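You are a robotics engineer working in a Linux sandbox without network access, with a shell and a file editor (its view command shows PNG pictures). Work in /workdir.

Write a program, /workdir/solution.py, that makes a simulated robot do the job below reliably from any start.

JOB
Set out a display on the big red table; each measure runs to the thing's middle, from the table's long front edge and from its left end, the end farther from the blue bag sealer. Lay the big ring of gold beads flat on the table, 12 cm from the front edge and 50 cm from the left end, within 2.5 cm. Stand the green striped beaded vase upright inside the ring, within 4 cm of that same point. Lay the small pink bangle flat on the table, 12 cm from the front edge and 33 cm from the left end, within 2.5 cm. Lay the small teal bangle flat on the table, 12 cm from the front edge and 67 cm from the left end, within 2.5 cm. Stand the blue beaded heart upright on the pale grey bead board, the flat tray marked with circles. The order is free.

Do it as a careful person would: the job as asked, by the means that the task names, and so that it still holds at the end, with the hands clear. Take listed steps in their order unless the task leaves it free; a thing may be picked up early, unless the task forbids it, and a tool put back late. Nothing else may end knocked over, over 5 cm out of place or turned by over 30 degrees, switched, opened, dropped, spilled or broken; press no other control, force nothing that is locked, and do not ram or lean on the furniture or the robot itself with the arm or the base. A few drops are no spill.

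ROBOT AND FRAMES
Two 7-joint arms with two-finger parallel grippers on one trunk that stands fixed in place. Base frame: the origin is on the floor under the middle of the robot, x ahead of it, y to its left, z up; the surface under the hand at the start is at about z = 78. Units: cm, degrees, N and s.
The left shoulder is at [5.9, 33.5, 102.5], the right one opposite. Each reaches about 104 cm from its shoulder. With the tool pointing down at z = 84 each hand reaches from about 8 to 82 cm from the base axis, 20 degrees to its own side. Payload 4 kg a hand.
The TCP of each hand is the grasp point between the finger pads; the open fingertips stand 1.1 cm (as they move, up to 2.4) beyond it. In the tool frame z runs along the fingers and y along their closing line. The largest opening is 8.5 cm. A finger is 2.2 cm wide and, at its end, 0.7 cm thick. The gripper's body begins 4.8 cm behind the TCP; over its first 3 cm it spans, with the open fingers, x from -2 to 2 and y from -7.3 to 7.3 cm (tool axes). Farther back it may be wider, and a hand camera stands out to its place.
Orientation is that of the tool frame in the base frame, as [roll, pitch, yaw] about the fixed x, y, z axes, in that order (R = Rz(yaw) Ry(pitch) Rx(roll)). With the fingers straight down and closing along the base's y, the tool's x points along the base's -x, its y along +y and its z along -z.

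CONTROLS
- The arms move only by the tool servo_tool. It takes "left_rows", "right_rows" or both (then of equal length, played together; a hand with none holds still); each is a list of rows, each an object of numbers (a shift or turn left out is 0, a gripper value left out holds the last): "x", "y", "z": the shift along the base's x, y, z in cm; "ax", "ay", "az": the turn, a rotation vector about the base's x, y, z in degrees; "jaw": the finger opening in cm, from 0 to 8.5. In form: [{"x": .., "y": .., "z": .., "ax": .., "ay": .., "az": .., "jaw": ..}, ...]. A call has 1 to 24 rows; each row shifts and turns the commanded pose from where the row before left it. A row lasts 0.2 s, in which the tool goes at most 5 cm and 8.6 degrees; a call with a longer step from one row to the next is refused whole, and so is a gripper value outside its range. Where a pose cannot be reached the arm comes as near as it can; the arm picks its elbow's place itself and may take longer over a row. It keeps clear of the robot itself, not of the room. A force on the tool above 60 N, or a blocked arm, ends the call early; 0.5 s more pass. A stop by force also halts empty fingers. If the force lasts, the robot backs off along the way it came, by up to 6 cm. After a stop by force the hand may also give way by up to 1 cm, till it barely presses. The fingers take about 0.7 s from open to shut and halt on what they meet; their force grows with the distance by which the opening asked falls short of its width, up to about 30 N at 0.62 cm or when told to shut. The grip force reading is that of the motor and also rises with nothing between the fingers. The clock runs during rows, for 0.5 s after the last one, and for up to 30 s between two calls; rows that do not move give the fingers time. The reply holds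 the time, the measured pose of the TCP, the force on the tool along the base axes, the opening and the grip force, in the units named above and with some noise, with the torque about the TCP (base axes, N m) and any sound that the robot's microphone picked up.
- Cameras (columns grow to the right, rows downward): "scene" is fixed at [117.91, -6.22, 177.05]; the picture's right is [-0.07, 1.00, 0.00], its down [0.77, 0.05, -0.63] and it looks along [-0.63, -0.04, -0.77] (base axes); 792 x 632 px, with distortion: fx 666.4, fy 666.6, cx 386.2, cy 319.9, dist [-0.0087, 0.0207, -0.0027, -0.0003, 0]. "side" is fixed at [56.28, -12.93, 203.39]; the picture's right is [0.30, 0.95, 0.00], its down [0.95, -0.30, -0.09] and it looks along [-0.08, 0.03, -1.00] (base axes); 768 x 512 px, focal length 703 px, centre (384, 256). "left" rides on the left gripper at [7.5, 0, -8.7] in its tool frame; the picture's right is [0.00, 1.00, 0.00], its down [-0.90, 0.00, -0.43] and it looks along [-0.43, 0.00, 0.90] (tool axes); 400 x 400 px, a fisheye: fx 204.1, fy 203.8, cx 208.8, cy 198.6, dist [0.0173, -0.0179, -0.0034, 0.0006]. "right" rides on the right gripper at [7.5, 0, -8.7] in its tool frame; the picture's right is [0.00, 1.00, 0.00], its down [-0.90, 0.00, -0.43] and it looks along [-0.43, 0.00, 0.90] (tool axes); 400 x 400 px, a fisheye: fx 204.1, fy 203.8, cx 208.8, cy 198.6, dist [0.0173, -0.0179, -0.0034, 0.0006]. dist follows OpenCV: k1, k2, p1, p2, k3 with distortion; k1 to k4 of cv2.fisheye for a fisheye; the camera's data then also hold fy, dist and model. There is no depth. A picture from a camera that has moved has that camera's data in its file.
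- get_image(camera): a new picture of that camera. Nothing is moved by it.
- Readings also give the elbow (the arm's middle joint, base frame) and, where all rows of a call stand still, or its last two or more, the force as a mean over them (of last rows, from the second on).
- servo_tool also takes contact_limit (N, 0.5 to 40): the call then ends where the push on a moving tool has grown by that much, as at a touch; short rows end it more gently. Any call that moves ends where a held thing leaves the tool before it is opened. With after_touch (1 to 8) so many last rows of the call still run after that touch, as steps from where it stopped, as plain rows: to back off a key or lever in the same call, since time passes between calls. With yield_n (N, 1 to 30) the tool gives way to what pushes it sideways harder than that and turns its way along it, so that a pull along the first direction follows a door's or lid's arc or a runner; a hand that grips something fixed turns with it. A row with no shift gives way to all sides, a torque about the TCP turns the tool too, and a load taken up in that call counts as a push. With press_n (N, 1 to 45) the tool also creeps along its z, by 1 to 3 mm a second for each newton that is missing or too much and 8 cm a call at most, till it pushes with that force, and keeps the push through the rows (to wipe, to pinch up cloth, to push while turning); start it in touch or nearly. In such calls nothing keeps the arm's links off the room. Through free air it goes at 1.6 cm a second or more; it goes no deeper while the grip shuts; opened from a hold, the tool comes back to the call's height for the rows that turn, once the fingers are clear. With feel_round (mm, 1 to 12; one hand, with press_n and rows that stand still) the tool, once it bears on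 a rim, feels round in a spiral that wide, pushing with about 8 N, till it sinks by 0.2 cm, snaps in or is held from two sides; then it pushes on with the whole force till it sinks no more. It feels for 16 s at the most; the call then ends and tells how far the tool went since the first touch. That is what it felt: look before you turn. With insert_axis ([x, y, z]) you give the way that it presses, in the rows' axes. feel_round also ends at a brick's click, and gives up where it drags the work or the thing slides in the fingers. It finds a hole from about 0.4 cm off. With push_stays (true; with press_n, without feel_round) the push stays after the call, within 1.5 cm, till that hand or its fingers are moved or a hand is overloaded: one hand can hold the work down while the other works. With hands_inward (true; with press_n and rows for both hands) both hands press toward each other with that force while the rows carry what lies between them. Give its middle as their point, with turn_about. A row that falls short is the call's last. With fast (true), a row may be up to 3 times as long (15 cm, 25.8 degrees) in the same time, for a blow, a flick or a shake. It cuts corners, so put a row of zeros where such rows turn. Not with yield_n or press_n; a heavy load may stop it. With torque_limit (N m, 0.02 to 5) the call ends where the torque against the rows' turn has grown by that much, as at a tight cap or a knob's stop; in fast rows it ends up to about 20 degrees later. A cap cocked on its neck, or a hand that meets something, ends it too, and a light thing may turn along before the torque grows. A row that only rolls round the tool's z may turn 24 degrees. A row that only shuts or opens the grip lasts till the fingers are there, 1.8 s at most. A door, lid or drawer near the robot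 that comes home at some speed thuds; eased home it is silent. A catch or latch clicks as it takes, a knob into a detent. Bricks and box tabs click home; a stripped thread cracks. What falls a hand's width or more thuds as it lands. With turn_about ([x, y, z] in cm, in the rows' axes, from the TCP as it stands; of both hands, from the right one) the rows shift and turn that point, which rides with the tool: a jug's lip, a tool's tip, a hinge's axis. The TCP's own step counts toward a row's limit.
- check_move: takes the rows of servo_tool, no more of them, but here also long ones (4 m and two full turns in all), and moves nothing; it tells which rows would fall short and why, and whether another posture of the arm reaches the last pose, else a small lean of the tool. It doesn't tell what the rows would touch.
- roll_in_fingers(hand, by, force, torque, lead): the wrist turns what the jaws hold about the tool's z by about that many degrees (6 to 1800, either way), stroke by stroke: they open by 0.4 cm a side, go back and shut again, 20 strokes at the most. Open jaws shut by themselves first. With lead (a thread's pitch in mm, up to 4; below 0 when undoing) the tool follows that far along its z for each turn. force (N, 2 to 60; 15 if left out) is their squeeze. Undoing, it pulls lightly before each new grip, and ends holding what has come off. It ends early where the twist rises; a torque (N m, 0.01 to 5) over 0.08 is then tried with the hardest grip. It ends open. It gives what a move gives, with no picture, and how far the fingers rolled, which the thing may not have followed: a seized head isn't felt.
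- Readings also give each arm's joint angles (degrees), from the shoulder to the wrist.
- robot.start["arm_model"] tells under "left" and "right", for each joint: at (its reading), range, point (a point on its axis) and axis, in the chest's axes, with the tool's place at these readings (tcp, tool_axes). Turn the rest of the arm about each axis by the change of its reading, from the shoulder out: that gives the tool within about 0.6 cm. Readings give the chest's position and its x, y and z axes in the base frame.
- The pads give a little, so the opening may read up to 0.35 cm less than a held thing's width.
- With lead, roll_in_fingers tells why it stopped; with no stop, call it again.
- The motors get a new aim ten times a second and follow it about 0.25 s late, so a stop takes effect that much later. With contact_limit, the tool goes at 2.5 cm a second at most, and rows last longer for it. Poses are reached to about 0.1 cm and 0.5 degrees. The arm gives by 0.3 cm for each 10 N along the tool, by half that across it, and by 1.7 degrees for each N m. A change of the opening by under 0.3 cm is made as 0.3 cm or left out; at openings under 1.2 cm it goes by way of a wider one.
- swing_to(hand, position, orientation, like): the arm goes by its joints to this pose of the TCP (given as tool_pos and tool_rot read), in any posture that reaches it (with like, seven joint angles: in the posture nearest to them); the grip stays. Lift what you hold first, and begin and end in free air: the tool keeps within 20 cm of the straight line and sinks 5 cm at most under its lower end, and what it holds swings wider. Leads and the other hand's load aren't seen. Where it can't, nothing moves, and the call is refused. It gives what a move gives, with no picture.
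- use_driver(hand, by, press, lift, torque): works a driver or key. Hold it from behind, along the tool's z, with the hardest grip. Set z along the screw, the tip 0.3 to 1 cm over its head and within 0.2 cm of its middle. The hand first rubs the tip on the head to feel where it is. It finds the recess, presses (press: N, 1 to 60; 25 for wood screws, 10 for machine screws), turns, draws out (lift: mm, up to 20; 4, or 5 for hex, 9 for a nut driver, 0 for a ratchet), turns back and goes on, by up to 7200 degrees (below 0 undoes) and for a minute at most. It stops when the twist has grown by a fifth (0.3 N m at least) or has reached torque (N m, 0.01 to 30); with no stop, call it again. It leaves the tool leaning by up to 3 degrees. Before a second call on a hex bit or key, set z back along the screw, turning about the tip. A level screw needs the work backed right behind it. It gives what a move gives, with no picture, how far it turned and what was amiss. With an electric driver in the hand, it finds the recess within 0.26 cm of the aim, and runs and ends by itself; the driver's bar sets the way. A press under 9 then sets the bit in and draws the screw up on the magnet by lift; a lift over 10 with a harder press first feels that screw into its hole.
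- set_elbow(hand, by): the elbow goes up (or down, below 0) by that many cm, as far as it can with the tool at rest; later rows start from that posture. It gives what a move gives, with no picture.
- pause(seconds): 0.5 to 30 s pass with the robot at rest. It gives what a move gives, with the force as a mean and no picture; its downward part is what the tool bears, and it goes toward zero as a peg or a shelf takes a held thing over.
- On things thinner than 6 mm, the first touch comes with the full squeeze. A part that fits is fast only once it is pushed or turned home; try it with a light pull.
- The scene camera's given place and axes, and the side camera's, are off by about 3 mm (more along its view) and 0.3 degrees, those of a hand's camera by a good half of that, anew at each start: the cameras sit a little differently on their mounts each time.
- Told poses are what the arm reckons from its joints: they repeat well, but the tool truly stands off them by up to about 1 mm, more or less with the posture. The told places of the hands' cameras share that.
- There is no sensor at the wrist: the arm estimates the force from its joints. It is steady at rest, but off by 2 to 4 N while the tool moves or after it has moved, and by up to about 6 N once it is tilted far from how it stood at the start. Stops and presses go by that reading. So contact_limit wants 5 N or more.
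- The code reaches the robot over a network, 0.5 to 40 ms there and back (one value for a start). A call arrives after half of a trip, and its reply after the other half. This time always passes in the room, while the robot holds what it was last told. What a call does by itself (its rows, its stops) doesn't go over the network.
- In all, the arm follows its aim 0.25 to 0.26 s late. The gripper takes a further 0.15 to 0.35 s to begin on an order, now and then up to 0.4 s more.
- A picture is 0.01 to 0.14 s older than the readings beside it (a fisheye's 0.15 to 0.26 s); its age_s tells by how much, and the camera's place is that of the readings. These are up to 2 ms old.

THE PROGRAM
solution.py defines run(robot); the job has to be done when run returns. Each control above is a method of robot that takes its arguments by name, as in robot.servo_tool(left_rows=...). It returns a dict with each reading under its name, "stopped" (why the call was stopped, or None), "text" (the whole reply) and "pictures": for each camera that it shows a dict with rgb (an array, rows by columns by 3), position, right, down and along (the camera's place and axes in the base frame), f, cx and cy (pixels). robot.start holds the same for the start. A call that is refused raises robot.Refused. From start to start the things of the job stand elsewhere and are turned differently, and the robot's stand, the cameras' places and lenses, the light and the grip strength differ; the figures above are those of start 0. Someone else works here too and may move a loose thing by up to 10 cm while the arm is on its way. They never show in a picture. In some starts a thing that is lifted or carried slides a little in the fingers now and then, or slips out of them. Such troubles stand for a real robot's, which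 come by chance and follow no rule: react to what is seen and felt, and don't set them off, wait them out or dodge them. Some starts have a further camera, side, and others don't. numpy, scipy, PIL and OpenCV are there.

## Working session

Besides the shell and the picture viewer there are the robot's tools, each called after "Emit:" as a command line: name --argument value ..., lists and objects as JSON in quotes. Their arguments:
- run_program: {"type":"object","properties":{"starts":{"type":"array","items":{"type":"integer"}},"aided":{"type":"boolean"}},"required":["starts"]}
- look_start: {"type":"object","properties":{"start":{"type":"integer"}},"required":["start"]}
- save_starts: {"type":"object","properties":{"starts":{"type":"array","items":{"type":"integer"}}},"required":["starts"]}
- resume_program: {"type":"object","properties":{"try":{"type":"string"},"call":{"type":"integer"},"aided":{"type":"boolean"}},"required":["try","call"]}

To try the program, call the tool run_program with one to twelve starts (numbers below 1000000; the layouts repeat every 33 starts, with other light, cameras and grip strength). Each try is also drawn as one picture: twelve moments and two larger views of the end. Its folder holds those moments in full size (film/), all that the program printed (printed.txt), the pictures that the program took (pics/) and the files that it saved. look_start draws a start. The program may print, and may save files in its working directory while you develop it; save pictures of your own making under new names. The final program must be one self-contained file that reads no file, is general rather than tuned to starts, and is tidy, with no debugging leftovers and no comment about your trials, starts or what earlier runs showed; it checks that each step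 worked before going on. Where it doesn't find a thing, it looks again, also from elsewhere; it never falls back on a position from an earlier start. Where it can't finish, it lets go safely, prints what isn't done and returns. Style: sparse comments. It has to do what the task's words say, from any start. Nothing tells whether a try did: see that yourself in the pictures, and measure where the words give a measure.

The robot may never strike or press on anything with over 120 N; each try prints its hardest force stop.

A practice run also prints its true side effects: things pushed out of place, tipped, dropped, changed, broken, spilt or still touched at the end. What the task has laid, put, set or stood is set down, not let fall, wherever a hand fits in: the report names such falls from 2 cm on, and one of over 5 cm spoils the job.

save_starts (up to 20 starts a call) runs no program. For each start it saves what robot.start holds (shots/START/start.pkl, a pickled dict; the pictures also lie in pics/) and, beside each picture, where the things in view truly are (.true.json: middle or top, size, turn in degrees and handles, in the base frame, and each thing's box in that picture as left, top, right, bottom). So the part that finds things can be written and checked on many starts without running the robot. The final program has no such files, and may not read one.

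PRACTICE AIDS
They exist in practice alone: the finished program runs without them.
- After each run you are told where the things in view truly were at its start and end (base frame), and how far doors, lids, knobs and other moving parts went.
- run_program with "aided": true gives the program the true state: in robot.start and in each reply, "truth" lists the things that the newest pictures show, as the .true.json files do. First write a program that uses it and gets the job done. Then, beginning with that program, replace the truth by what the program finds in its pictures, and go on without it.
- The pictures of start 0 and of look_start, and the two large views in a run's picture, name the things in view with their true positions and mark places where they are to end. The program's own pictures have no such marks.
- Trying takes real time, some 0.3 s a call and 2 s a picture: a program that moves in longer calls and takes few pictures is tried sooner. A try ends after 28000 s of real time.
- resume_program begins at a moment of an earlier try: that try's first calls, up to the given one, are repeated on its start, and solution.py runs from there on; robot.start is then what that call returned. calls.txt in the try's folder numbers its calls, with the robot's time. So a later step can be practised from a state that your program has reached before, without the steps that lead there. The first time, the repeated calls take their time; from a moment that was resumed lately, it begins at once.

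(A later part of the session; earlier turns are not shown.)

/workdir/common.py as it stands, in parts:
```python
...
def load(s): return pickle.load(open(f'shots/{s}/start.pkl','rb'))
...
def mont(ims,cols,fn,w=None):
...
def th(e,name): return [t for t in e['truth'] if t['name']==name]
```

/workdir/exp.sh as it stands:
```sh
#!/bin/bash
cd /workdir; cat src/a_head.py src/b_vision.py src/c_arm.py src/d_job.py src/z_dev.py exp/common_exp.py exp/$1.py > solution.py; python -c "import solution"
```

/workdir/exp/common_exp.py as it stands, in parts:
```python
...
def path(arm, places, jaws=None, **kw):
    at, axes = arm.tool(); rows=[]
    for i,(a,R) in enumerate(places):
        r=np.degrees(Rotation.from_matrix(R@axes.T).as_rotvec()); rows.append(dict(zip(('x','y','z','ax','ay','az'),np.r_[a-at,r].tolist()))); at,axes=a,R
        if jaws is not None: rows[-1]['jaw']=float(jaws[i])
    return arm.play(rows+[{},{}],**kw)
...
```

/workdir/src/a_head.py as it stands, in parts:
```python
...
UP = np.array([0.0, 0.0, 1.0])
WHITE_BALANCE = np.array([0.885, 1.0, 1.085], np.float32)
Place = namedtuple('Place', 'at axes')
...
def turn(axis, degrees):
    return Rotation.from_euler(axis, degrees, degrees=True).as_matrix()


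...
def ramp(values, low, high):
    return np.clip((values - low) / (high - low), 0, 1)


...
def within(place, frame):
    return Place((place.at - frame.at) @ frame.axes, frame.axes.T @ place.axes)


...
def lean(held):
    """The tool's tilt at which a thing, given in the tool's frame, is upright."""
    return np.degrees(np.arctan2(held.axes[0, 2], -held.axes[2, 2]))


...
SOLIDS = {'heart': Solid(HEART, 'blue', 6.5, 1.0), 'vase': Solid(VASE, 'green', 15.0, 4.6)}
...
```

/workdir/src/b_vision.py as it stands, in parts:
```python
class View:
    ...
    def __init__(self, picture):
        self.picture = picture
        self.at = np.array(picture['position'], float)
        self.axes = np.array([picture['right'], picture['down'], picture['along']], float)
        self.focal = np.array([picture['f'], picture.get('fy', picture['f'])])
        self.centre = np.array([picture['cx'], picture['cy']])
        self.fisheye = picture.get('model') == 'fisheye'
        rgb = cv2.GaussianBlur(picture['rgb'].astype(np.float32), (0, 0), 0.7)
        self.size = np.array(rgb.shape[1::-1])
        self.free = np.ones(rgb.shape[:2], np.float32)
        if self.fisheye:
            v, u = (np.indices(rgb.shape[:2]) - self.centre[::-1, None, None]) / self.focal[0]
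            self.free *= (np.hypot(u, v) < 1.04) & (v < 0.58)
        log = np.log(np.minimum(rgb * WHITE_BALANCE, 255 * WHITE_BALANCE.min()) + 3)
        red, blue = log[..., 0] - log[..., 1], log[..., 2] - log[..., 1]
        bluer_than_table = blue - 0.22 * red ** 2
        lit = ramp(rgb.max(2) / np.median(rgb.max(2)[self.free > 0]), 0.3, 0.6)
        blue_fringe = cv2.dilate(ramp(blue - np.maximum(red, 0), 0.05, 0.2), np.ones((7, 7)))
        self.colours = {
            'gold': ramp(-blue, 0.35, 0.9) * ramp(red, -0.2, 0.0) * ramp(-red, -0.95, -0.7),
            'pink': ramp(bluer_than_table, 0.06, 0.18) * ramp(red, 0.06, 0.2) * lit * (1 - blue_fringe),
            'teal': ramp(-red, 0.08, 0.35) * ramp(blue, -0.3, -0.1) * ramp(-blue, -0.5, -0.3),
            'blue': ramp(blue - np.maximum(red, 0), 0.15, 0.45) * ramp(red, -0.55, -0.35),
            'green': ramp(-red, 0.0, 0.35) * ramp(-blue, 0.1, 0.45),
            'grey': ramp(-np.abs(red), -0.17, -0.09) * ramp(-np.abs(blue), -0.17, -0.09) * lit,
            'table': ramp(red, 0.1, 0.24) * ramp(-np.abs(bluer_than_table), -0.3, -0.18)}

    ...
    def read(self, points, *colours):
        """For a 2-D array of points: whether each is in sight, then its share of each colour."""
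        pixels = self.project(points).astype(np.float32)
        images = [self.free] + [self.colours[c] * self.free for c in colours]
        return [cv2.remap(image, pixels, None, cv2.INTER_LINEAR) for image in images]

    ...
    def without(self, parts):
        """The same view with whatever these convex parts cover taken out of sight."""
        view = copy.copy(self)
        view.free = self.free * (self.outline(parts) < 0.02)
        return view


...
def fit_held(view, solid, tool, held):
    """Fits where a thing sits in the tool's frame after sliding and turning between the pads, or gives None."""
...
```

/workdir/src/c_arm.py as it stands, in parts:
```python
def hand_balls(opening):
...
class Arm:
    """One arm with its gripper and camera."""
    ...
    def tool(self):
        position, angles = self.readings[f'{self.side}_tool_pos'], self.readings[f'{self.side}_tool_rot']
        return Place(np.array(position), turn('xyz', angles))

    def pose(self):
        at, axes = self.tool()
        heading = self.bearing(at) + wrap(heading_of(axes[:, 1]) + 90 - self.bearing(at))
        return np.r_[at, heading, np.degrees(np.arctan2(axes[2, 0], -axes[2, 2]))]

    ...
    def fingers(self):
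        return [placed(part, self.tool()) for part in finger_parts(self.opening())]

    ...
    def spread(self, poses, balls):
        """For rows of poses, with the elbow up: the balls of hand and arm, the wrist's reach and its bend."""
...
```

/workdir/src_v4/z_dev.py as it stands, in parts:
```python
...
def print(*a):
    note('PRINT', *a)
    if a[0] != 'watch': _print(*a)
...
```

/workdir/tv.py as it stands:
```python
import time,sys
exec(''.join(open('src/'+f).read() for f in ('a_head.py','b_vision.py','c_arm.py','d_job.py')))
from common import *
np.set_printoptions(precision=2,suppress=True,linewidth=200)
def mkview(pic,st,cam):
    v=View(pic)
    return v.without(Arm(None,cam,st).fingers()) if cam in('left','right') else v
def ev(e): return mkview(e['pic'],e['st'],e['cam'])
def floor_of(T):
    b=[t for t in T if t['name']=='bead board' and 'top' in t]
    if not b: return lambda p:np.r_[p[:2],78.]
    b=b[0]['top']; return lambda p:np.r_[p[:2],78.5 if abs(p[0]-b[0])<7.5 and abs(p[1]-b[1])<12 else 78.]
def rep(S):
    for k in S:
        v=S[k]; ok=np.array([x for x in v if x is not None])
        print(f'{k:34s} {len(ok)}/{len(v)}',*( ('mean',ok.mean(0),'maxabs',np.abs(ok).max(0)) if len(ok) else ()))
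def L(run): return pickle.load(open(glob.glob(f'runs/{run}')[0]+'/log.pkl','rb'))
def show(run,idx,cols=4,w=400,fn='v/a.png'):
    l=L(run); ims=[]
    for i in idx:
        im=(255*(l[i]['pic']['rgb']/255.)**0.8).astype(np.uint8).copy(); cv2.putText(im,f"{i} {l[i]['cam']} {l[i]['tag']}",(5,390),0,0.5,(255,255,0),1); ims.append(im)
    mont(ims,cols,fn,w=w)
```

View /workdir/v/a.png

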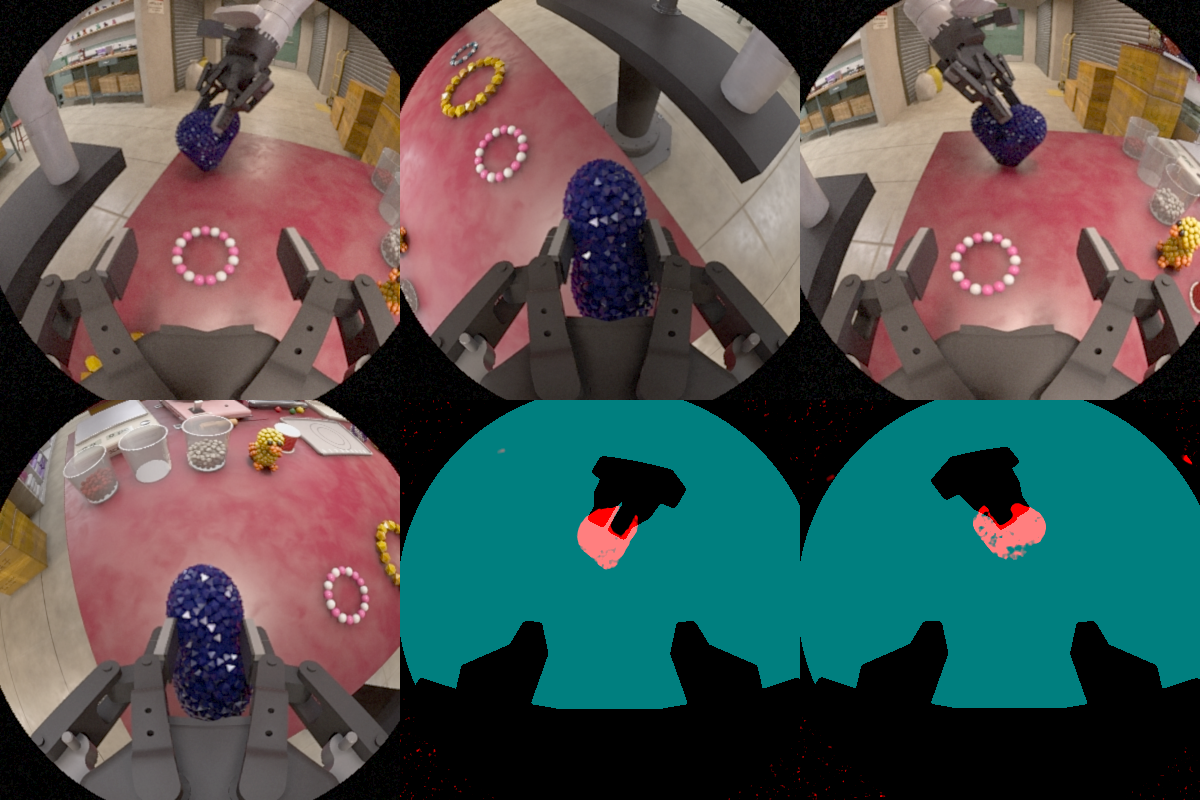

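```bash
cd /workdir; export OMP_NUM_THREADS=1 OPENBLAS_NUM_THREADS=1; cat > t40.py <<'E'
from tv import *
import os
rows=[]
for d in sorted(glob.glob('runs/01[345]*')+glob.glob('runs/03[23]*')):
    if not os.path.exists(d+'/calls.pkl'): continue
    C=pickle.load(open(d+'/calls.pkl','rb'))
    m=[]
    for tag,h,st in C:
        if tag=='plan': continue
        a=Arm(None,h,st); p=a.pose(); q=st[h+'_joint angles']
        if p[4]>75 or abs(p[3])>175: continue
        b=a.spread(p[None],hand_balls(8.5))[3][0]
        m.append((q[5],b,q[4],q[0],tag,h,p)); 
    rows+=[(d[5:],)+x for x in m]
    lo=min(m,key=lambda x:x[0])
    if lo[0]<25: print(d[5:],'q6 %.0f est %.0f q5 %.0f'%lo[:3],lo[4],lo[5],lo[6],'max|q5| %.0f'%max(abs(x[2]) for x in m))
A=np.array([r[1:3] for r in rows]); print(len(A),np.percentile(A[:,0]-A[:,1],[1,10,50,90,99]), np.percentile(A[:,0],[0.1,1,5,10]))
look=[r for r in rows if abs(r[7][2]-119)<.5 and abs(r[7][0]-46)<.5 and abs(r[7][4]-10)<1]
Q=np.array([[r[1],r[3],r[4]] for r in look]); print('lookout q6,q5,q1',np.percentile(Q,[0,1,5,50,95,99,100],axis=0))
E
python t40.py
cat > t41.py <<'E'
from tv import *
import os
D=[]
for d in sorted(glob.glob('runs/0[123]*')):
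    if not os.path.exists(d+'/log.pkl') or int(d[5:8])<16: continue
    l=pickle.load(open(d+'/log.pkl','rb'))
    for i,e in enumerate(l):
        if e['cam'] not in('left','right') or 'follow' in e['tag']: continue
        o='left' if e['cam']=='right' else 'right'
        if e['tag'] in('let_go','') and e['st'][e['cam']+'_opening']>8.2 and 3<e['st'][o+'_opening']<5.9 and th(e,'beaded heart') and Arm(None,e['cam'],e['st']).pose()[4]>30:
            D.append((d[5:],i,e,o)); t=th(e,'beaded heart')[0]; print(d[5:],i,t['centre'],t['tilt'],{k:v for k,v in t.items() if k not in('centre','tilt','name','box')} if len(D)==1 else '')
pickle.dump(D,open('v/side.pkl','wb'))
E
python t41.py
```

```text
013_start48 q6 18 est 22 q5 4 put left [47.9  19.97 80.75 22.62 15.6 ] max|q5| 27
013_start51 q6 3 est 11 q5 53 put>release left [ 49.35  -8.4   80.74 -59.    31.9 ] max|q5| 53
013_start52 q6 9 est 13 q5 5 put left [ 49.54  -8.63  80.91 -59.05  28.3 ] max|q5| 15
013_start53 q6 -107 est 99 q5 -140 inspect>follow left [ 47.09   8.99 118.52 -30.8    5.1 ] max|q5| 152
013_start54 q6 -21 est 16 q5 41 put left [57.6  41.76 85.77  9.1  38.4 ] max|q5| 54
013_start57 q6 8 est 9 q5 -6 put right [55.34 -7.71 80.87 23.66 24.2 ] max|q5| 41
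013_start58 q6 3 est 21 q5 30 put>release left [ 50.13  -8.96  80.86 -70.72  36.4 ] max|q5| 30
013_start59 q6 7 est 13 q5 -3 put right [49.74 21.61 80.81 65.9  35.8 ] max|q5| 55
013_start60 q6 18 est 19 q5 -1 put right [ 50.92 -12.3   80.83   9.4   15.9 ] max|q5| 27
013_start62 q6 9 est 11 q5 6 put>release left [46.7  19.82 80.84 -2.2  16.8 ] max|q5| 38
014_start54 q6 9 est 9 q5 9 put left [ 47.51  26.08  80.95 -14.27  16.1 ] max|q5| 36
014_start61 q6 23 est 21 q5 -44 put>follow left [ 64.3    0.36  88.83 -45.54  33.9 ] max|q5| 46
014_start63 q6 4 est 16 q5 -40 take left [ 53.08  35.58  85.8  -20.4   29.9 ] max|q5| 40
014_start64 q6 1 est 16 q5 -26 take left [53.86 46.32 85.8  -5.8  32.  ] max|q5| 30
014_start65 q6 6 est 6 q5 8 put left [ 50.87  19.87  80.92 -12.73  20.2 ] max|q5| 31
014_start66 q6 19 est 21 q5 7 put left [47.34 19.7  80.84  9.88 12.5 ] max|q5| 16
014_start67 q6 -5 est 13 q5 -13 take left [ 60.28  35.78  85.79 -10.77  35.9 ] max|q5| 23
014_start68 q6 9 est 9 q5 9 put left [ 45.72  20.09  80.88 -13.53  15.9 ] max|q5| 28
014_start69 q6 -12 est 23 q5 19 take left [58.26 37.08 85.74 23.1  39.9 ] max|q5| 30
014_start71 q6 6 est 7 q5 16 put left [ 49.    -8.29  80.87 -47.35  28.1 ] max|q5| 66
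014_start72 q6 -13 est 13 q5 2 take left [64.07 28.69 85.65 -5.24 40.1 ] max|q5| 18
015_start53 q6 -6 est 12 q5 -6 put>release left [51.44 19.82 80.74 -0.61 28.  ] max|q5| 48
015_start69 q6 -12 est 22 q5 15 take left [58.26 37.05 85.65 22.99 39.8 ] max|q5| 31
015_start71 q6 -49 est 48 q5 5 put>release right [69.38 -5.36 80.01 24.06 61.2 ] max|q5| 15
015_start72 q6 -13 est 13 q5 3 take left [64.15 28.67 85.66 -5.38 40.3 ] max|q5| 22
015_start73 q6 9 est 9 q5 5 put left [ 46.23  19.88  81.55 -13.9   16.8 ] max|q5| 14
015_start74 q6 7 est 13 q5 -36 put>follow left [ 56.07  11.17  89.99 -38.    34.3 ] max|q5| 37
015_start75 q6 1 est 3 q5 7 put right [44.85 -3.31 80.93 33.94 24.  ] max|q5| 39
015_start76 q6 -4 est 12 q5 -10 put>release left [ 49.31  -3.1   80.79 -55.61  32.5 ] max|q5| 39
015_start78 q6 10 est 21 q5 18 put left [ 49.35  25.82  80.85 -50.    23.8 ] max|q5| 18
015_start79 q6 6 est 13 q5 3 put right [54.76 15.51 80.8  60.34 36.1 ] max|q5| 26
015_start80 q6 13 est 14 q5 -21 take left [46.89 43.58 85.79 -0.73 20.3 ] max|q5| 21
032_start71 q6 6 est 6 q5 19 put left [ 49.03  -8.29  80.9  -47.19  28.4 ] max|q5| 19
032_start72 q6 -13 est 13 q5 3 take left [64.17 28.64 85.63 -5.45 40.2 ] max|q5| 24
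032_start80 q6 10 est 12 q5 -26 take left [46.81 43.64 85.8  -1.2  22.4 ] max|q5| 26
032_start81 q6 8 est 9 q5 4 put left [ 45.8   20.22  80.69 -13.    15.9 ] max|q5| 25
032_start82 q6 -3 est 4 q5 6 put>release left [ 50.6   20.07  80.72 -12.86  24.5 ] max|q5| 17
032_start83 q6 15 est 15 q5 1 put right [ 50.34 -12.98  80.72  21.06  16.3 ] max|q5| 16
032_start84 q6 7 est 11 q5 1 put right [45.57 -7.85 80.64 16.94 20.  ] max|q5| 24
032_start85 q6 14 est 14 q5 9 put right [45.1  -8.27 80.74 28.49 15.8 ] max|q5| 14
032_start86 q6 -0 est 17 q5 -5 put left [52.23 19.94 80.76 11.51 28.1 ] max|q5| 47
032_start87 q6 9 est 15 q5 -69 put>follow left [ 63.     5.69  88.69 -42.53  39.8 ] max|q5| 71
032_start88 q6 13 est 13 q5 -20 put>follow left [ 49.74  12.3   88.87 -33.62  26.  ] max|q5| 24
032_start89 q6 3 est 12 q5 -31 put>follow left [ 60.26  16.02  88.78 -31.6   36.1 ] max|q5| 36
033_start80 q6 12 est 13 q5 2 put right [50.1  -3.84 80.77 30.67 20.4 ] max|q5| 20
033_start90 q6 8 est 8 q5 -16 put right [54.94 -7.6  80.77 24.1  24.3 ] max|q5| 38
033_start91 q6 12 est 17 q5 -15 put>release right [46.27 -7.85 80.75  4.57 20.1 ] max|q5| 62
033_start92 q6 -105 est 97 q5 -143 inspect>follow left [ 42.85   8.69 118.51 -33.7    4.9 ] max|q5| 175
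033_start93 q6 15 est 16 q5 -1 put right [ 50.15 -12.92  80.84  20.58  16.2 ] max|q5| 21
033_start94 q6 4 est 8 q5 -20 put>follow right [64.21 -0.25 88.71 37.64 40.  ] max|q5| 24
033_start95 q6 9 est 9 q5 11 put>release left [ 46.06  19.58  81.03 -14.6   16.  ] max|q5| 29
033_start96 q6 7 est 17 q5 -58 take left [ 53.22  35.8   85.77 -20.9   30.  ] max|q5| 58
5416 [-73.17  -4.32  -0.14   0.39   3.99] [-98.7  -50.39   6.35  17.  ]
lookout q6,q5,q1 [[-101.1  -151.8   -51.8 ]
 [ -95.5  -144.83  -26.2 ]
 [  89.     -3.26   -6.58]
 [  89.4     0.7     5.2 ]
 [  89.7     2.1    37.45]
 [  90.      5.4    80.84]
 [  90.9    15.1   124.3 ]]
016_start71 4 [43.4, 40.3, 83.9] 31 {'size': [11.8, 5.4, 10.9], 'yaw': -159.0, 'foot_top_z': [76.0, 91.8]}
016_start71 5 [43.4, 40.3, 83.9] 31 
016_start71 6 [43.4, 40.3, 83.9] 31 
017_start71 4 [43.0, 40.0, 83.9] 21 
017_start71 5 [43.0, 40.0, 83.9] 21 
017_start71 6 [43.0, 40.0, 83.9] 21 
018_start53 4 [58.0, 35.1, 83.5] 1 
018_start53 5 [58.0, 35.1, 83.5] 1 
019_start60 4 [76.5, -10.5, 85.8] 6 
019_start60 5 [76.5, -10.5, 85.8] 6 
019_start60 6 [76.5, -10.5, 85.8] 6 
020_start68 4 [71.2, -4.9, 85.3] 1 
020_start68 5 [71.2, -4.9, 85.4] 1 
020_start68 6 [71.2, -4.8, 85.4] 1 
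021_start75 4 [40.0, 43.7, 84.0] 7 
021_start75 5 [40.0, 43.7, 84.0] 7 
021_start75 6 [39.9, 43.7, 84.0] 7 
022_start72 4 [63.6, 28.6, 84.2] 1 
022_start72 5 [63.6, 28.6, 84.2] 1 
022_start72 6 [63.6, 28.6, 84.2] 1 
024_start71 0 [43.4, 40.3, 83.9] 31 
025_start71 0 [43.0, 40.0, 83.9] 21 
028_start68 0 [71.2, -4.9, 85.3] 1 
029_start53 0 [57.9, 35.3, 86.4] 0 
029_start53 2 [58.5, 35.3, 83.4] 0 
030_start75 0 [40.0, 43.7, 84.0] 7 
033_start91 38 [74.9, -0.2, 85.5] 1 
033_start92 38 [42.7, 40.0, 83.5] 1 
033_start92 42 [50.4, 42.0, 83.4] 0 
```

```bash
cd /workdir; export OMP_NUM_THREADS=1 OPENBLAS_NUM_THREADS=1; cat > t42.py <<'E'
from tv import *
D=pickle.load(open('v/side.pkl','rb'))
def col(e,k,lo,hi):
    rgb=cv2.GaussianBlur(e['pic']['rgb'].astype(np.float32),(0,0),0.7)
    log=np.log(np.minimum(rgb*WHITE_BALANCE,255*WHITE_BALANCE.min())+3); red,blue=log[...,0]-log[...,1],log[...,2]-log[...,1]
    return ramp(blue-k*np.maximum(red,0),lo,hi)*ramp(red,-0.55,-0.35)
V=[(1,.15,.45),(.6,.15,.45),(.5,.15,.4),(.4,.2,.45),(.7,.05,.3)]
E=[];ims=[]
for d,i,e,o in D:
    a=Arm(None,o,e['st']); tool=a.tool(); p=a.pose(); t=th(e,'beaded heart')[0]
    held0=within(Place(tool.at+0.9*tool.axes[:,2]-7*UP,turn('z',p[3])),tool)
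    out=[];row=[]
    for v_ in V:
        v=ev(e).without(a.fingers()); v.colours=dict(v.colours,blue=col(e,*v_)); h=held0
        for _ in range(2): h=h and fit_held(v,SOLIDS['heart'],tool,h)
        err=np.nan if h is None else abs(lean(h)-p[4])-t['tilt']
        out.append(err)
        if d=='033_start92' and i==42 or d=='016_start71' and i==4: ims.append((np.dstack([v.colours['blue'],v.free*.5,v.free*.5])*255).astype(np.uint8))
    E.append(out); print(d,i,t['tilt'],np.array(out).round(0))
print(np.nanmean(np.abs(E),0),np.nanmax(np.abs(E),0)); mont(ims,5,'v/a.png',w=300)
E
python t42.py
```

```text
016_start71 4 31 [11. 10.  7. 11.  8.]
016_start71 5 31 [7. 4. 3. 3. 4.]
016_start71 6 31 [-0.  1.  0.  1.  0.]
017_start71 4 21 [7. 6. 5. 6. 6.]
017_start71 5 21 [6. 5. 5. 5. 4.]
017_start71 6 21 [3. 1. 0. 0. 0.]
018_start53 4 1 [-0. -1. -1.  5.  0.]
018_start53 5 1 [-1.  1.  3.  3.  1.]
019_start60 4 6 [-4. -3. -3. -3.  1.]
019_start60 5 6 [-3. -4. -5. -4. -1.]
019_start60 6 6 [-3. -4. -5. -4. -3.]
020_start68 4 1 [12.  6.  5.  5.  5.]
020_start68 5 1 [5. 3. 3. 4. 1.]
020_start68 6 1 [ 3.  2.  1.  1. -0.]
021_start75 4 7 [-7. -4. -5. -4. -4.]
021_start75 5 7 [ 0.  0. -2. -2. -0.]
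021_start75 6 7 [-0. -0. -1. -2.  0.]
022_start72 4 1 [-0. -0. -1.  0. -1.]
022_start72 5 1 [-1. -1. -0. -0.  1.]
022_start72 6 1 [4. 0. 1. 1. 0.]
024_start71 0 31 [2. 2. 1. 2. 1.]
025_start71 0 21 [5. 3. 3. 3. 3.]
028_start68 0 1 [ 4.  3.  2.  3. -0.]
029_start53 0 0 [4. 2. 1. 1. 1.]
029_start53 2 0 [3. 0. 2. 2. 1.]
030_start75 0 7 [-1. -1. -1. -1. -2.]
033_start91 38 1 [4. 2. 1. 2. 0.]
033_start92 38 1 [-1. -0. -1. -1. -0.]
033_start92 42 0 [11.  1.  1.  2.  1.]
[3.88 2.42 2.44 2.71 1.68] [12.45  9.94  7.17 10.65  8.  ]
```

View /workdir/v/a.png

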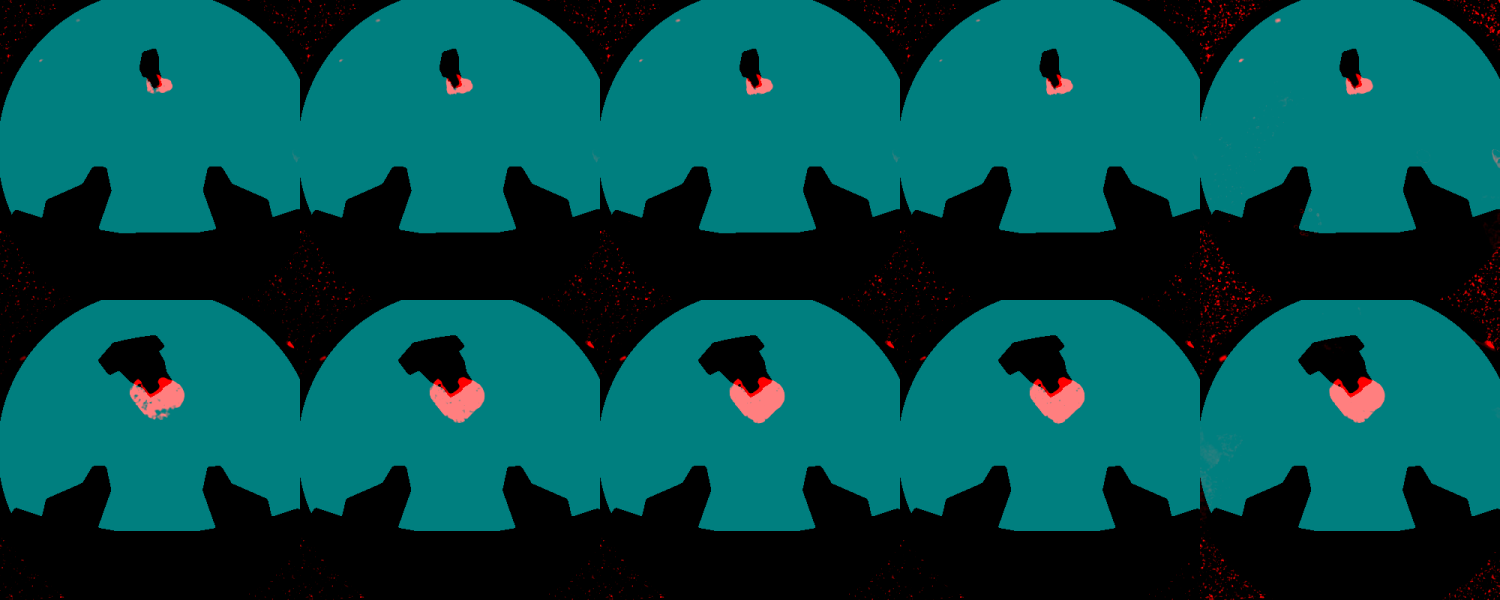

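```bash
cd /workdir; cat t22.py; echo ------; cat t24.py; echo -----; cat t31.py; cat common.py
```

```text
# hoop finder evaluation on job logs: python3 t22.py pattern [names]
from tv import *
from collections import defaultdict
from multiprocessing import Pool
names=sys.argv[2].split(',') if len(sys.argv)>2 else ['pink','teal','ring']
def one(d):
    S=defaultdict(list); bad=[]; miss=[]; seenpose=set()
    for i,e in enumerate(pickle.load(open(d+'/log.pkl','rb'))):
        if e['cam'] not in('left','right') or not e['truth']: continue
        key=(e['cam'],tuple(np.round(e['pic']['position'])),tuple(tuple(np.round(t['centre'])) for t in th(e,'bead bangle')+th(e,'bead ring')))
        if key in seenpose: continue
        seenpose.add(key)
        v=ev(e); T=Table(); T.ground=floor_of(e['truth'])
        for k,n in (('heart','beaded heart'),('vase','striped beaded vase')):
            for t in th(e,n):
                if t['tilt']<15: T.where[k]=Place(np.array(t['centre'])-(0,0,5.45 if k=='heart' else 15.35),turn('z',t['yaw']))
        tr={'ring':None,'pink':None,'teal':None}; allb=[np.array(t['centre']) for t in th(e,'bead bangle')]
        for t in th(e,'bead ring'): tr['ring']=np.array(t['centre'])
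        if len(allb)==2: tr['pink'],tr['teal']=allb
        elif len(allb)==1: tr['teal' if v.read(placed(ellipse(3.4,3.4,0,60),Place(allb[0],np.eye(3)))[None],'teal')[1].mean()>0.04 else 'pink']=allb[0]
        for k in names:
            c=tr[k]
            if c is not None and c[2]>79.4: continue
            vv=v.without([placed(part,T.where[o]) for o in SOLIDS if o in T.where for part in SOLIDS[o].parts])
            seen=0 if c is None else vv.read(placed(ellipse(HOOPS[k].radius,HOOPS[k].radius,0),Place(c,np.eye(3)))[None])[0].mean()
            for near in (False,True):
                T.where.pop(k,None)
                if near and c is None: continue
                if near: T.where[k]=Place(c+(0.5,-0.5,0),np.eye(3))
                p=T.find(v,k); dd=0 if c is None else np.linalg.norm(c-v.at)
                if p is not None and (gap(p.at,c)>1.5 if c is not None else (k=='ring' or all(gap(p.at,b)>1.5 for b in allb))): bad.append((d[5:],i,e['tag'],k,near,p.at[:2].round(1),None if c is None else c[:2],round(seen,1)))
                elif seen>0.7 and dd<70:
                    S[f"{k} {'near' if near else 'any'} {min(int(dd//15)*15,45)}"].append(None if p is None else (p.at-c)[:2])
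                    if p is None and near and dd<45: miss.append((d[5:],i,e['tag'],k,round(dd)))
            T.where.pop(k,None)
    return S,bad,miss
if __name__=='__main__':
    ds=[d for p in sys.argv[1].split(',') for d in sorted(glob.glob('runs/'+p+'*'))]
    with Pool(2) as P: R=P.map(one,ds,1)
    S=defaultdict(list)
    for s,_,_ in R:
        for k in s: S[k]+=s[k]
    rep(dict(sorted(S.items()))); bad=sum([r[1] for r in R],[]); miss=sum([r[2] for r in R],[])
    print('bad',len(bad)); [print(*b) for b in bad[:14]]; print('miss',len(miss)); [print(*b) for b in miss[:14]]
------
from tv import *
ims=[];ims2=[]
for a in sys.argv[1:]:
    run,i,c=a.split(':'); e=L(run)[int(i)]; v=ev(e)
    ims.append(e['pic']['rgb']); ims2.append((255*v.colours[c]*v.free+40*(v.free<0.5)).astype(np.uint8))
mont(ims+ims2,len(ims),'v/a.png')
-----
# find_solid evaluation: python3 t31.py runs name
import tv
from tv import *
from collections import defaultdict
from multiprocessing import Pool
name=sys.argv[2]; N={'vase':('striped beaded vase',15.4),'heart':('beaded heart',5.45)}[name]
def one(d):
    R=[]; seenpose=set(); last=None
    for i,e in enumerate(pickle.load(open(d+'/log.pkl','rb'))):
        if e['cam'] not in('left','right'): continue
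        t=th(e,N[0]); last=t[0] if t else last
        if last is None or e['tag'] in('take','put>watch','let_go>put>watch') or last['tilt']>2: continue
        c=np.array(last['centre']); key=(e['cam'],tuple(np.round(e['pic']['position'])),tuple(c.round()))
        if key in seenpose: continue
        seenpose.add(key); v=ev(e); P=Place(c-(0,0,N[1]),turn('z',last['yaw'])); s=SOLIDS[name]
        seen=v.read(placed(np.vstack(s.parts),P)[None])[0].mean()
        ch=np.hypot(*(v.at-c)[:2]); lev=Arm(None,e['cam'],e['st']).pose()[4]>70
        if e['tag']=='take>aim' and gap(Arm(None,e['cam'],e['st']).pose(),c)>(15 if name=='vase' else 3): continue
        kind=e['tag'].split('>')[-1]+(' above' if ch<14 and not lev else '')
        for near in (0,1):
            if near==0 and kind[:3] not in('sur','sea'): continue
            p=find_solid(v,s,floor_of(e['truth']),Place(P.at+(0.5,-0.5,0),P.axes) if near else None)
            R.append((kind+(' near' if near else ''),d[-2:],i,seen,None if p is None else np.r_[(p.at-P.at)[:2],(heading_of(p.axes[:,0])-last['yaw']+90)%180-90 if name=='heart' else 0] if upright(p) else np.full(3,99.)))
    return R
if __name__=='__main__':
    with Pool(2) as P: R=sum(P.map(one,[d for p in sys.argv[1].split(',') for d in sorted(glob.glob('runs/'+p+'*'))],1),[])
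    for k in sorted({r[0] for r in R}):
        r=[x for x in R if x[0]==k]; f=[x for x in r if x[4] is not None]; bad=[x for x in f if np.hypot(*x[4][:2])>2.2]; E=np.array([x[4] for x in f if np.hypot(*x[4][:2])<=2.2])
        if len(E): print(f'{k:20s}',len(f),'/',len(r),'sd',E.std(0),'max',np.abs(E).max(0),'miss',[(x[1],x[2],'%.2f'%x[3]) for x in r if x[4] is None and x[3]>0.5][:5],'BAD',len(bad),[(x[1],x[2],'%.2f'%x[3],x[4][:2].round().tolist()) for x in bad][:4])
import pickle, json, glob, numpy as np, cv2
def load(s): return pickle.load(open(f'shots/{s}/start.pkl','rb'))
def truth(s):
    out={}
    for f in sorted(glob.glob(f'shots/{s}/pics/*.true.json')):
        for t in json.load(open(f))['things']:
            k=(t['name'],tuple(t.get('centre',t.get('top',[]))))
            out[k]=t
    return list(out.values())
def mont(ims,cols,fn,w=None):
    if w: ims=[cv2.resize(i,(w,int(i.shape[0]*w/i.shape[1])),interpolation=cv2.INTER_AREA) for i in ims]
    H=max(i.shape[0] for i in ims);W=max(i.shape[1] for i in ims)
    rows=(len(ims)+cols-1)//cols
    M=np.zeros((rows*H,cols*W,3),np.uint8)
    for k,i in enumerate(ims):
        if i.ndim==2: i=np.dstack([i]*3)
        M[k//cols*H:k//cols*H+i.shape[0],k%cols*W:k%cols*W+i.shape[1]]=i
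    cv2.imwrite(fn,M[...,::-1])
def project(pic,P):
    P=np.asarray(P,float); d=P-np.asarray(pic['position'])
    x=d@np.asarray(pic['right']); y=d@np.asarray(pic['down']); z=d@np.asarray(pic['along'])
    k=pic.get('dist'); f=pic['f']; fy=pic.get('fy',f)
    if pic.get('model')=='fisheye':
        r=np.hypot(x,y)+1e-9; t=np.arctan2(r,z); td=t*(1+k[0]*t**2+k[1]*t**4+k[2]*t**6+k[3]*t**8)
        u,v=x/r*td,y/r*td
    else:
        u,v=x/z,y/z
        if k is not None:
            r2=u*u+v*v; s=1+k[0]*r2+k[1]*r2*r2+k[4]*r2**3
            u,v=u*s+2*k[2]*u*v+k[3]*(r2+2*u*u), v*s+k[2]*(r2+2*v*v)+2*k[3]*u*v
    return np.stack([f*u+pic['cx'],fy*v+pic['cy']],-1)
def sample(pic,P,img=None):
    uv=project(pic,P).astype(np.float32)
    return cv2.remap(pic['rgb'] if img is None else img,uv[...,0],uv[...,1],cv2.INTER_CUBIC)
def getp(s,name): return [t for t in truth(s) if t['name']==name]
def logs(pat='runs/00[45]_*'):
    for d in sorted(glob.glob(pat)):
        try: L=pickle.load(open(d+'/log.pkl','rb'))
        except Exception: continue
        for e in L: e['run']=d; yield e
def th(e,name): return [t for t in e['truth'] if t['name']==name]
```

```bash
cd /workdir; export OMP_NUM_THREADS=1 OPENBLAS_NUM_THREADS=1; cp src/b_vision.py /tmp/b0.py
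for v in "np.maximum(red, 0), 0.15, 0.45" "0.7 * np.maximum(red, 0), 0.05, 0.3" "0.7 * np.maximum(red, 0), 0.1, 0.35"; do
python - "$v" <<'E'
import sys
s=open('/tmp/b0.py').read(); a="'blue': ramp(blue - np.maximum(red, 0), 0.15, 0.45)"; assert a in s
open('src/b_vision.py','w').write(s.replace(a,"'blue': ramp(blue - %s)"%sys.argv[1]))
E
echo "== $v"; timeout 185 python t31.py 032,033,015 heart | cut -c1-250; done; cp /tmp/b0.py src/b_vision.py
```

```text
== np.maximum(red, 0), 0.15, 0.45
aim above near       117 / 117 sd [0.14 0.16 0.46] max [0.54 0.43 1.73] miss [] BAD 0 []
inspect above near   74 / 74 sd [0.14 0.15 0.39] max [0.39 0.35 1.09] miss [] BAD 0 []
inspect near         130 / 338 sd [0.32 0.44 5.9 ] max [ 1.3   1.59 26.01] miss [('71', 45, '0.53'), ('75', 4, '0.87'), ('77', 4, '0.54')] BAD 22 [('80', 4, '0.68', [0.0, 3.0]), ('81', 9, '0.89', [2.0, 3.0]), ('81', 45, '1.00', [99.0, 99.0]), ('85', 
let_go above near    3 / 3 sd [0.19 0.12 0.27] max [0.42 0.24 1.07] miss [] BAD 0 []
let_go near          3 / 3 sd [0.29 0.47 5.53] max [0.58 1.59 9.57] miss [] BAD 1 [('91', 38, '1.00', [3.0, 3.0])]
survey               91 / 105 sd [0.29 0.55 3.55] max [ 1.06  2.17 13.18] miss [('77', 1, '0.54')] BAD 15 [('71', 1, '0.79', [99.0, 99.0]), ('85', 1, '0.80', [99.0, 99.0]), ('86', 1, '0.58', [0.0, 3.0]), ('90', 1, '0.79', [0.0, 2.0])]
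survey above         27 / 27 sd [0.15 0.18 0.43] max [0.44 0.47 0.92] miss [] BAD 0 []
survey above near    27 / 27 sd [0.15 0.18 0.42] max [0.44 0.47 0.84] miss [] BAD 0 []
survey near          91 / 105 sd [0.29 0.52 3.19] max [ 1.05  2.09 12.48] miss [('77', 1, '0.54')] BAD 16 [('71', 1, '0.79', [99.0, 99.0]), ('85', 1, '0.80', [99.0, 99.0]), ('86', 1, '0.58', [0.0, 2.0]), ('90', 1, '0.79', [0.0, 2.0])]
== 0.7 * np.maximum(red, 0), 0.05, 0.3
aim above near       117 / 117 sd [0.15 0.18 0.42] max [0.6  0.52 1.35] miss [] BAD 0 []
inspect above near   74 / 74 sd [0.15 0.16 0.38] max [0.38 0.36 1.15] miss [] BAD 0 []
inspect near         142 / 338 sd [0.27 0.47 5.72] max [ 1.15  2.02 43.64] miss [] BAD 13 [('72', 4, '0.42', [99.0, 99.0]), ('85', 57, '0.00', [-10.0, -36.0]), ('86', 4, '0.88', [0.0, 4.0]), ('87', 4, '0.69', [-1.0, 3.0])]
let_go above near    3 / 3 sd [0.2  0.12 0.25] max [0.45 0.24 1.54] miss [] BAD 0 []
let_go near          3 / 3 sd [0.65 0.44 9.44] max [ 1.09  1.43 18.64] miss [] BAD 0 []
survey               94 / 105 sd [0.27 0.53 3.64] max [ 1.46  1.96 12.38] miss [] BAD 2 [('86', 1, '0.58', [25.0, -71.0]), ('89', 1, '0.36', [7.0, -91.0])]
survey above         27 / 27 sd [0.14 0.18 0.38] max [0.42 0.47 0.8 ] miss [] BAD 0 []
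survey above near    27 / 27 sd [0.14 0.18 0.38] max [0.42 0.47 0.79] miss [] BAD 0 []
survey near          93 / 105 sd [0.25 0.54 3.34] max [ 1.12  1.95 11.95] miss [] BAD 0 []
== 0.7 * np.maximum(red, 0), 0.1, 0.35
aim above near       117 / 117 sd [0.15 0.17 0.43] max [0.59 0.5  1.36] miss [] BAD 0 []
inspect above near   74 / 74 sd [0.14 0.16 0.38] max [0.39 0.35 1.01] miss [] BAD 0 []
inspect near         137 / 338 sd [0.28 0.51 4.37] max [ 1.32  2.13 20.06] miss [('77', 4, '0.54')] BAD 10 [('72', 4, '0.42', [99.0, 99.0]), ('86', 4, '0.88', [0.0, 4.0]), ('87', 4, '0.69', [-0.0, 3.0]), ('89', 4, '0.64', [1.0, 4.0])]
let_go above near    3 / 3 sd [0.2  0.12 0.28] max [0.45 0.24 1.48] miss [] BAD 0 []
let_go near          3 / 3 sd [0.66 0.46 9.09] max [ 1.1   1.5  18.61] miss [] BAD 0 []
survey               94 / 105 sd [0.26 0.59 3.48] max [ 1.3   2.05 14.  ] miss [] BAD 1 [('87', 1, '0.39', [38.0, -84.0])]
survey above         27 / 27 sd [0.15 0.18 0.41] max [0.42 0.47 0.86] miss [] BAD 0 []
survey above near    27 / 27 sd [0.15 0.18 0.39] max [0.42 0.47 0.81] miss [] BAD 0 []
survey near          93 / 105 sd [0.26 0.59 3.49] max [ 1.17  2.05 14.18] miss [] BAD 0 []
```

```bash
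cd /workdir; export OMP_NUM_THREADS=1 OPENBLAS_NUM_THREADS=1
for v in "0.5 * np.maximum(red, 0), 0.15, 0.45" ; do
python - "$v" <<'E'
import sys
s=open('/tmp/b0.py').read(); a="'blue': ramp(blue - np.maximum(red, 0), 0.15, 0.45)"; assert a in s
open('src/b_vision.py','w').write(s.replace(a,"'blue': ramp(blue - %s)"%sys.argv[1]))
E
echo "== $v"; timeout 400 python t31.py 032,033,015,014 heart | cut -c1-250; done; cp /tmp/b0.py src/b_vision.py
cat > t43.py <<'E'
from tv import *
ims=[];m=[]
for run,i in (('032_start86',1),('032_start87',1),('032_start89',1),('032_start85',57)):
    e=L(run)[i]; rgb=cv2.GaussianBlur(e['pic']['rgb'].astype(np.float32),(0,0),0.7)
    log=np.log(np.minimum(rgb*WHITE_BALANCE,255*WHITE_BALANCE.min())+3); red,blue=log[...,0]-log[...,1],log[...,2]-log[...,1]
    f=lambda k,lo,hi:ramp(blue-k*np.maximum(red,0),lo,hi)*ramp(red,-0.55,-0.35)
    ims.append(e['pic']['rgb']); m.append((255*np.dstack([f(1,.15,.45),f(.5,.15,.45),f(.7,.05,.3)])).astype(np.uint8))
mont(ims+m,4,'v/a.png',w=360)
E
python t43.py
```

```text
== 0.5 * np.maximum(red, 0), 0.15, 0.45
aim above near       156 / 156 sd [0.14 0.19 0.49] max [0.6  0.54 1.36] miss [] BAD 0 []
inspect above near   104 / 104 sd [0.15 0.16 0.42] max [0.46 0.45 1.17] miss [] BAD 0 []
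inspect near         183 / 455 sd [0.3  0.47 7.94] max [ 1.53  1.73 70.15] miss [] BAD 10 [('72', 4, '0.42', [99.0, 99.0]), ('86', 4, '0.88', [0.0, 4.0]), ('87', 4, '0.69', [-1.0, 3.0]), ('89', 4, '0.64', [1.0, 4.0])]
let_go above near    3 / 3 sd [0.18 0.11 0.39] max [0.43 0.23 1.7 ] miss [] BAD 0 []
let_go near          3 / 3 sd [0.63 0.5  9.13] max [ 1.08  1.53 19.27] miss [] BAD 0 []
search               20 / 24 sd [0.23 0.64 3.61] max [ 0.85  2.09 12.68] miss [] BAD 0 []
search above         1 / 1 sd [0. 0. 0.] max [0.12 0.2  0.38] miss [] BAD 0 []
search above near    1 / 1 sd [0. 0. 0.] max [0.12 0.2  0.39] miss [] BAD 0 []
search near          20 / 24 sd [0.22 0.48 2.59] max [0.84 1.07 6.13] miss [] BAD 1 [('69', 4, '0.63', [1.0, 2.0])]
survey               131 / 145 sd [0.26 0.55 4.02] max [ 1.35  1.85 15.49] miss [] BAD 0 []
survey above         37 / 37 sd [0.15 0.18 0.48] max [0.43 0.48 1.19] miss [] BAD 0 []
survey above near    37 / 37 sd [0.15 0.19 0.48] max [0.44 0.47 1.27] miss [] BAD 0 []
survey near          131 / 145 sd [0.26 0.55 4.05] max [ 1.15  1.82 14.9 ] miss [] BAD 0 []
```

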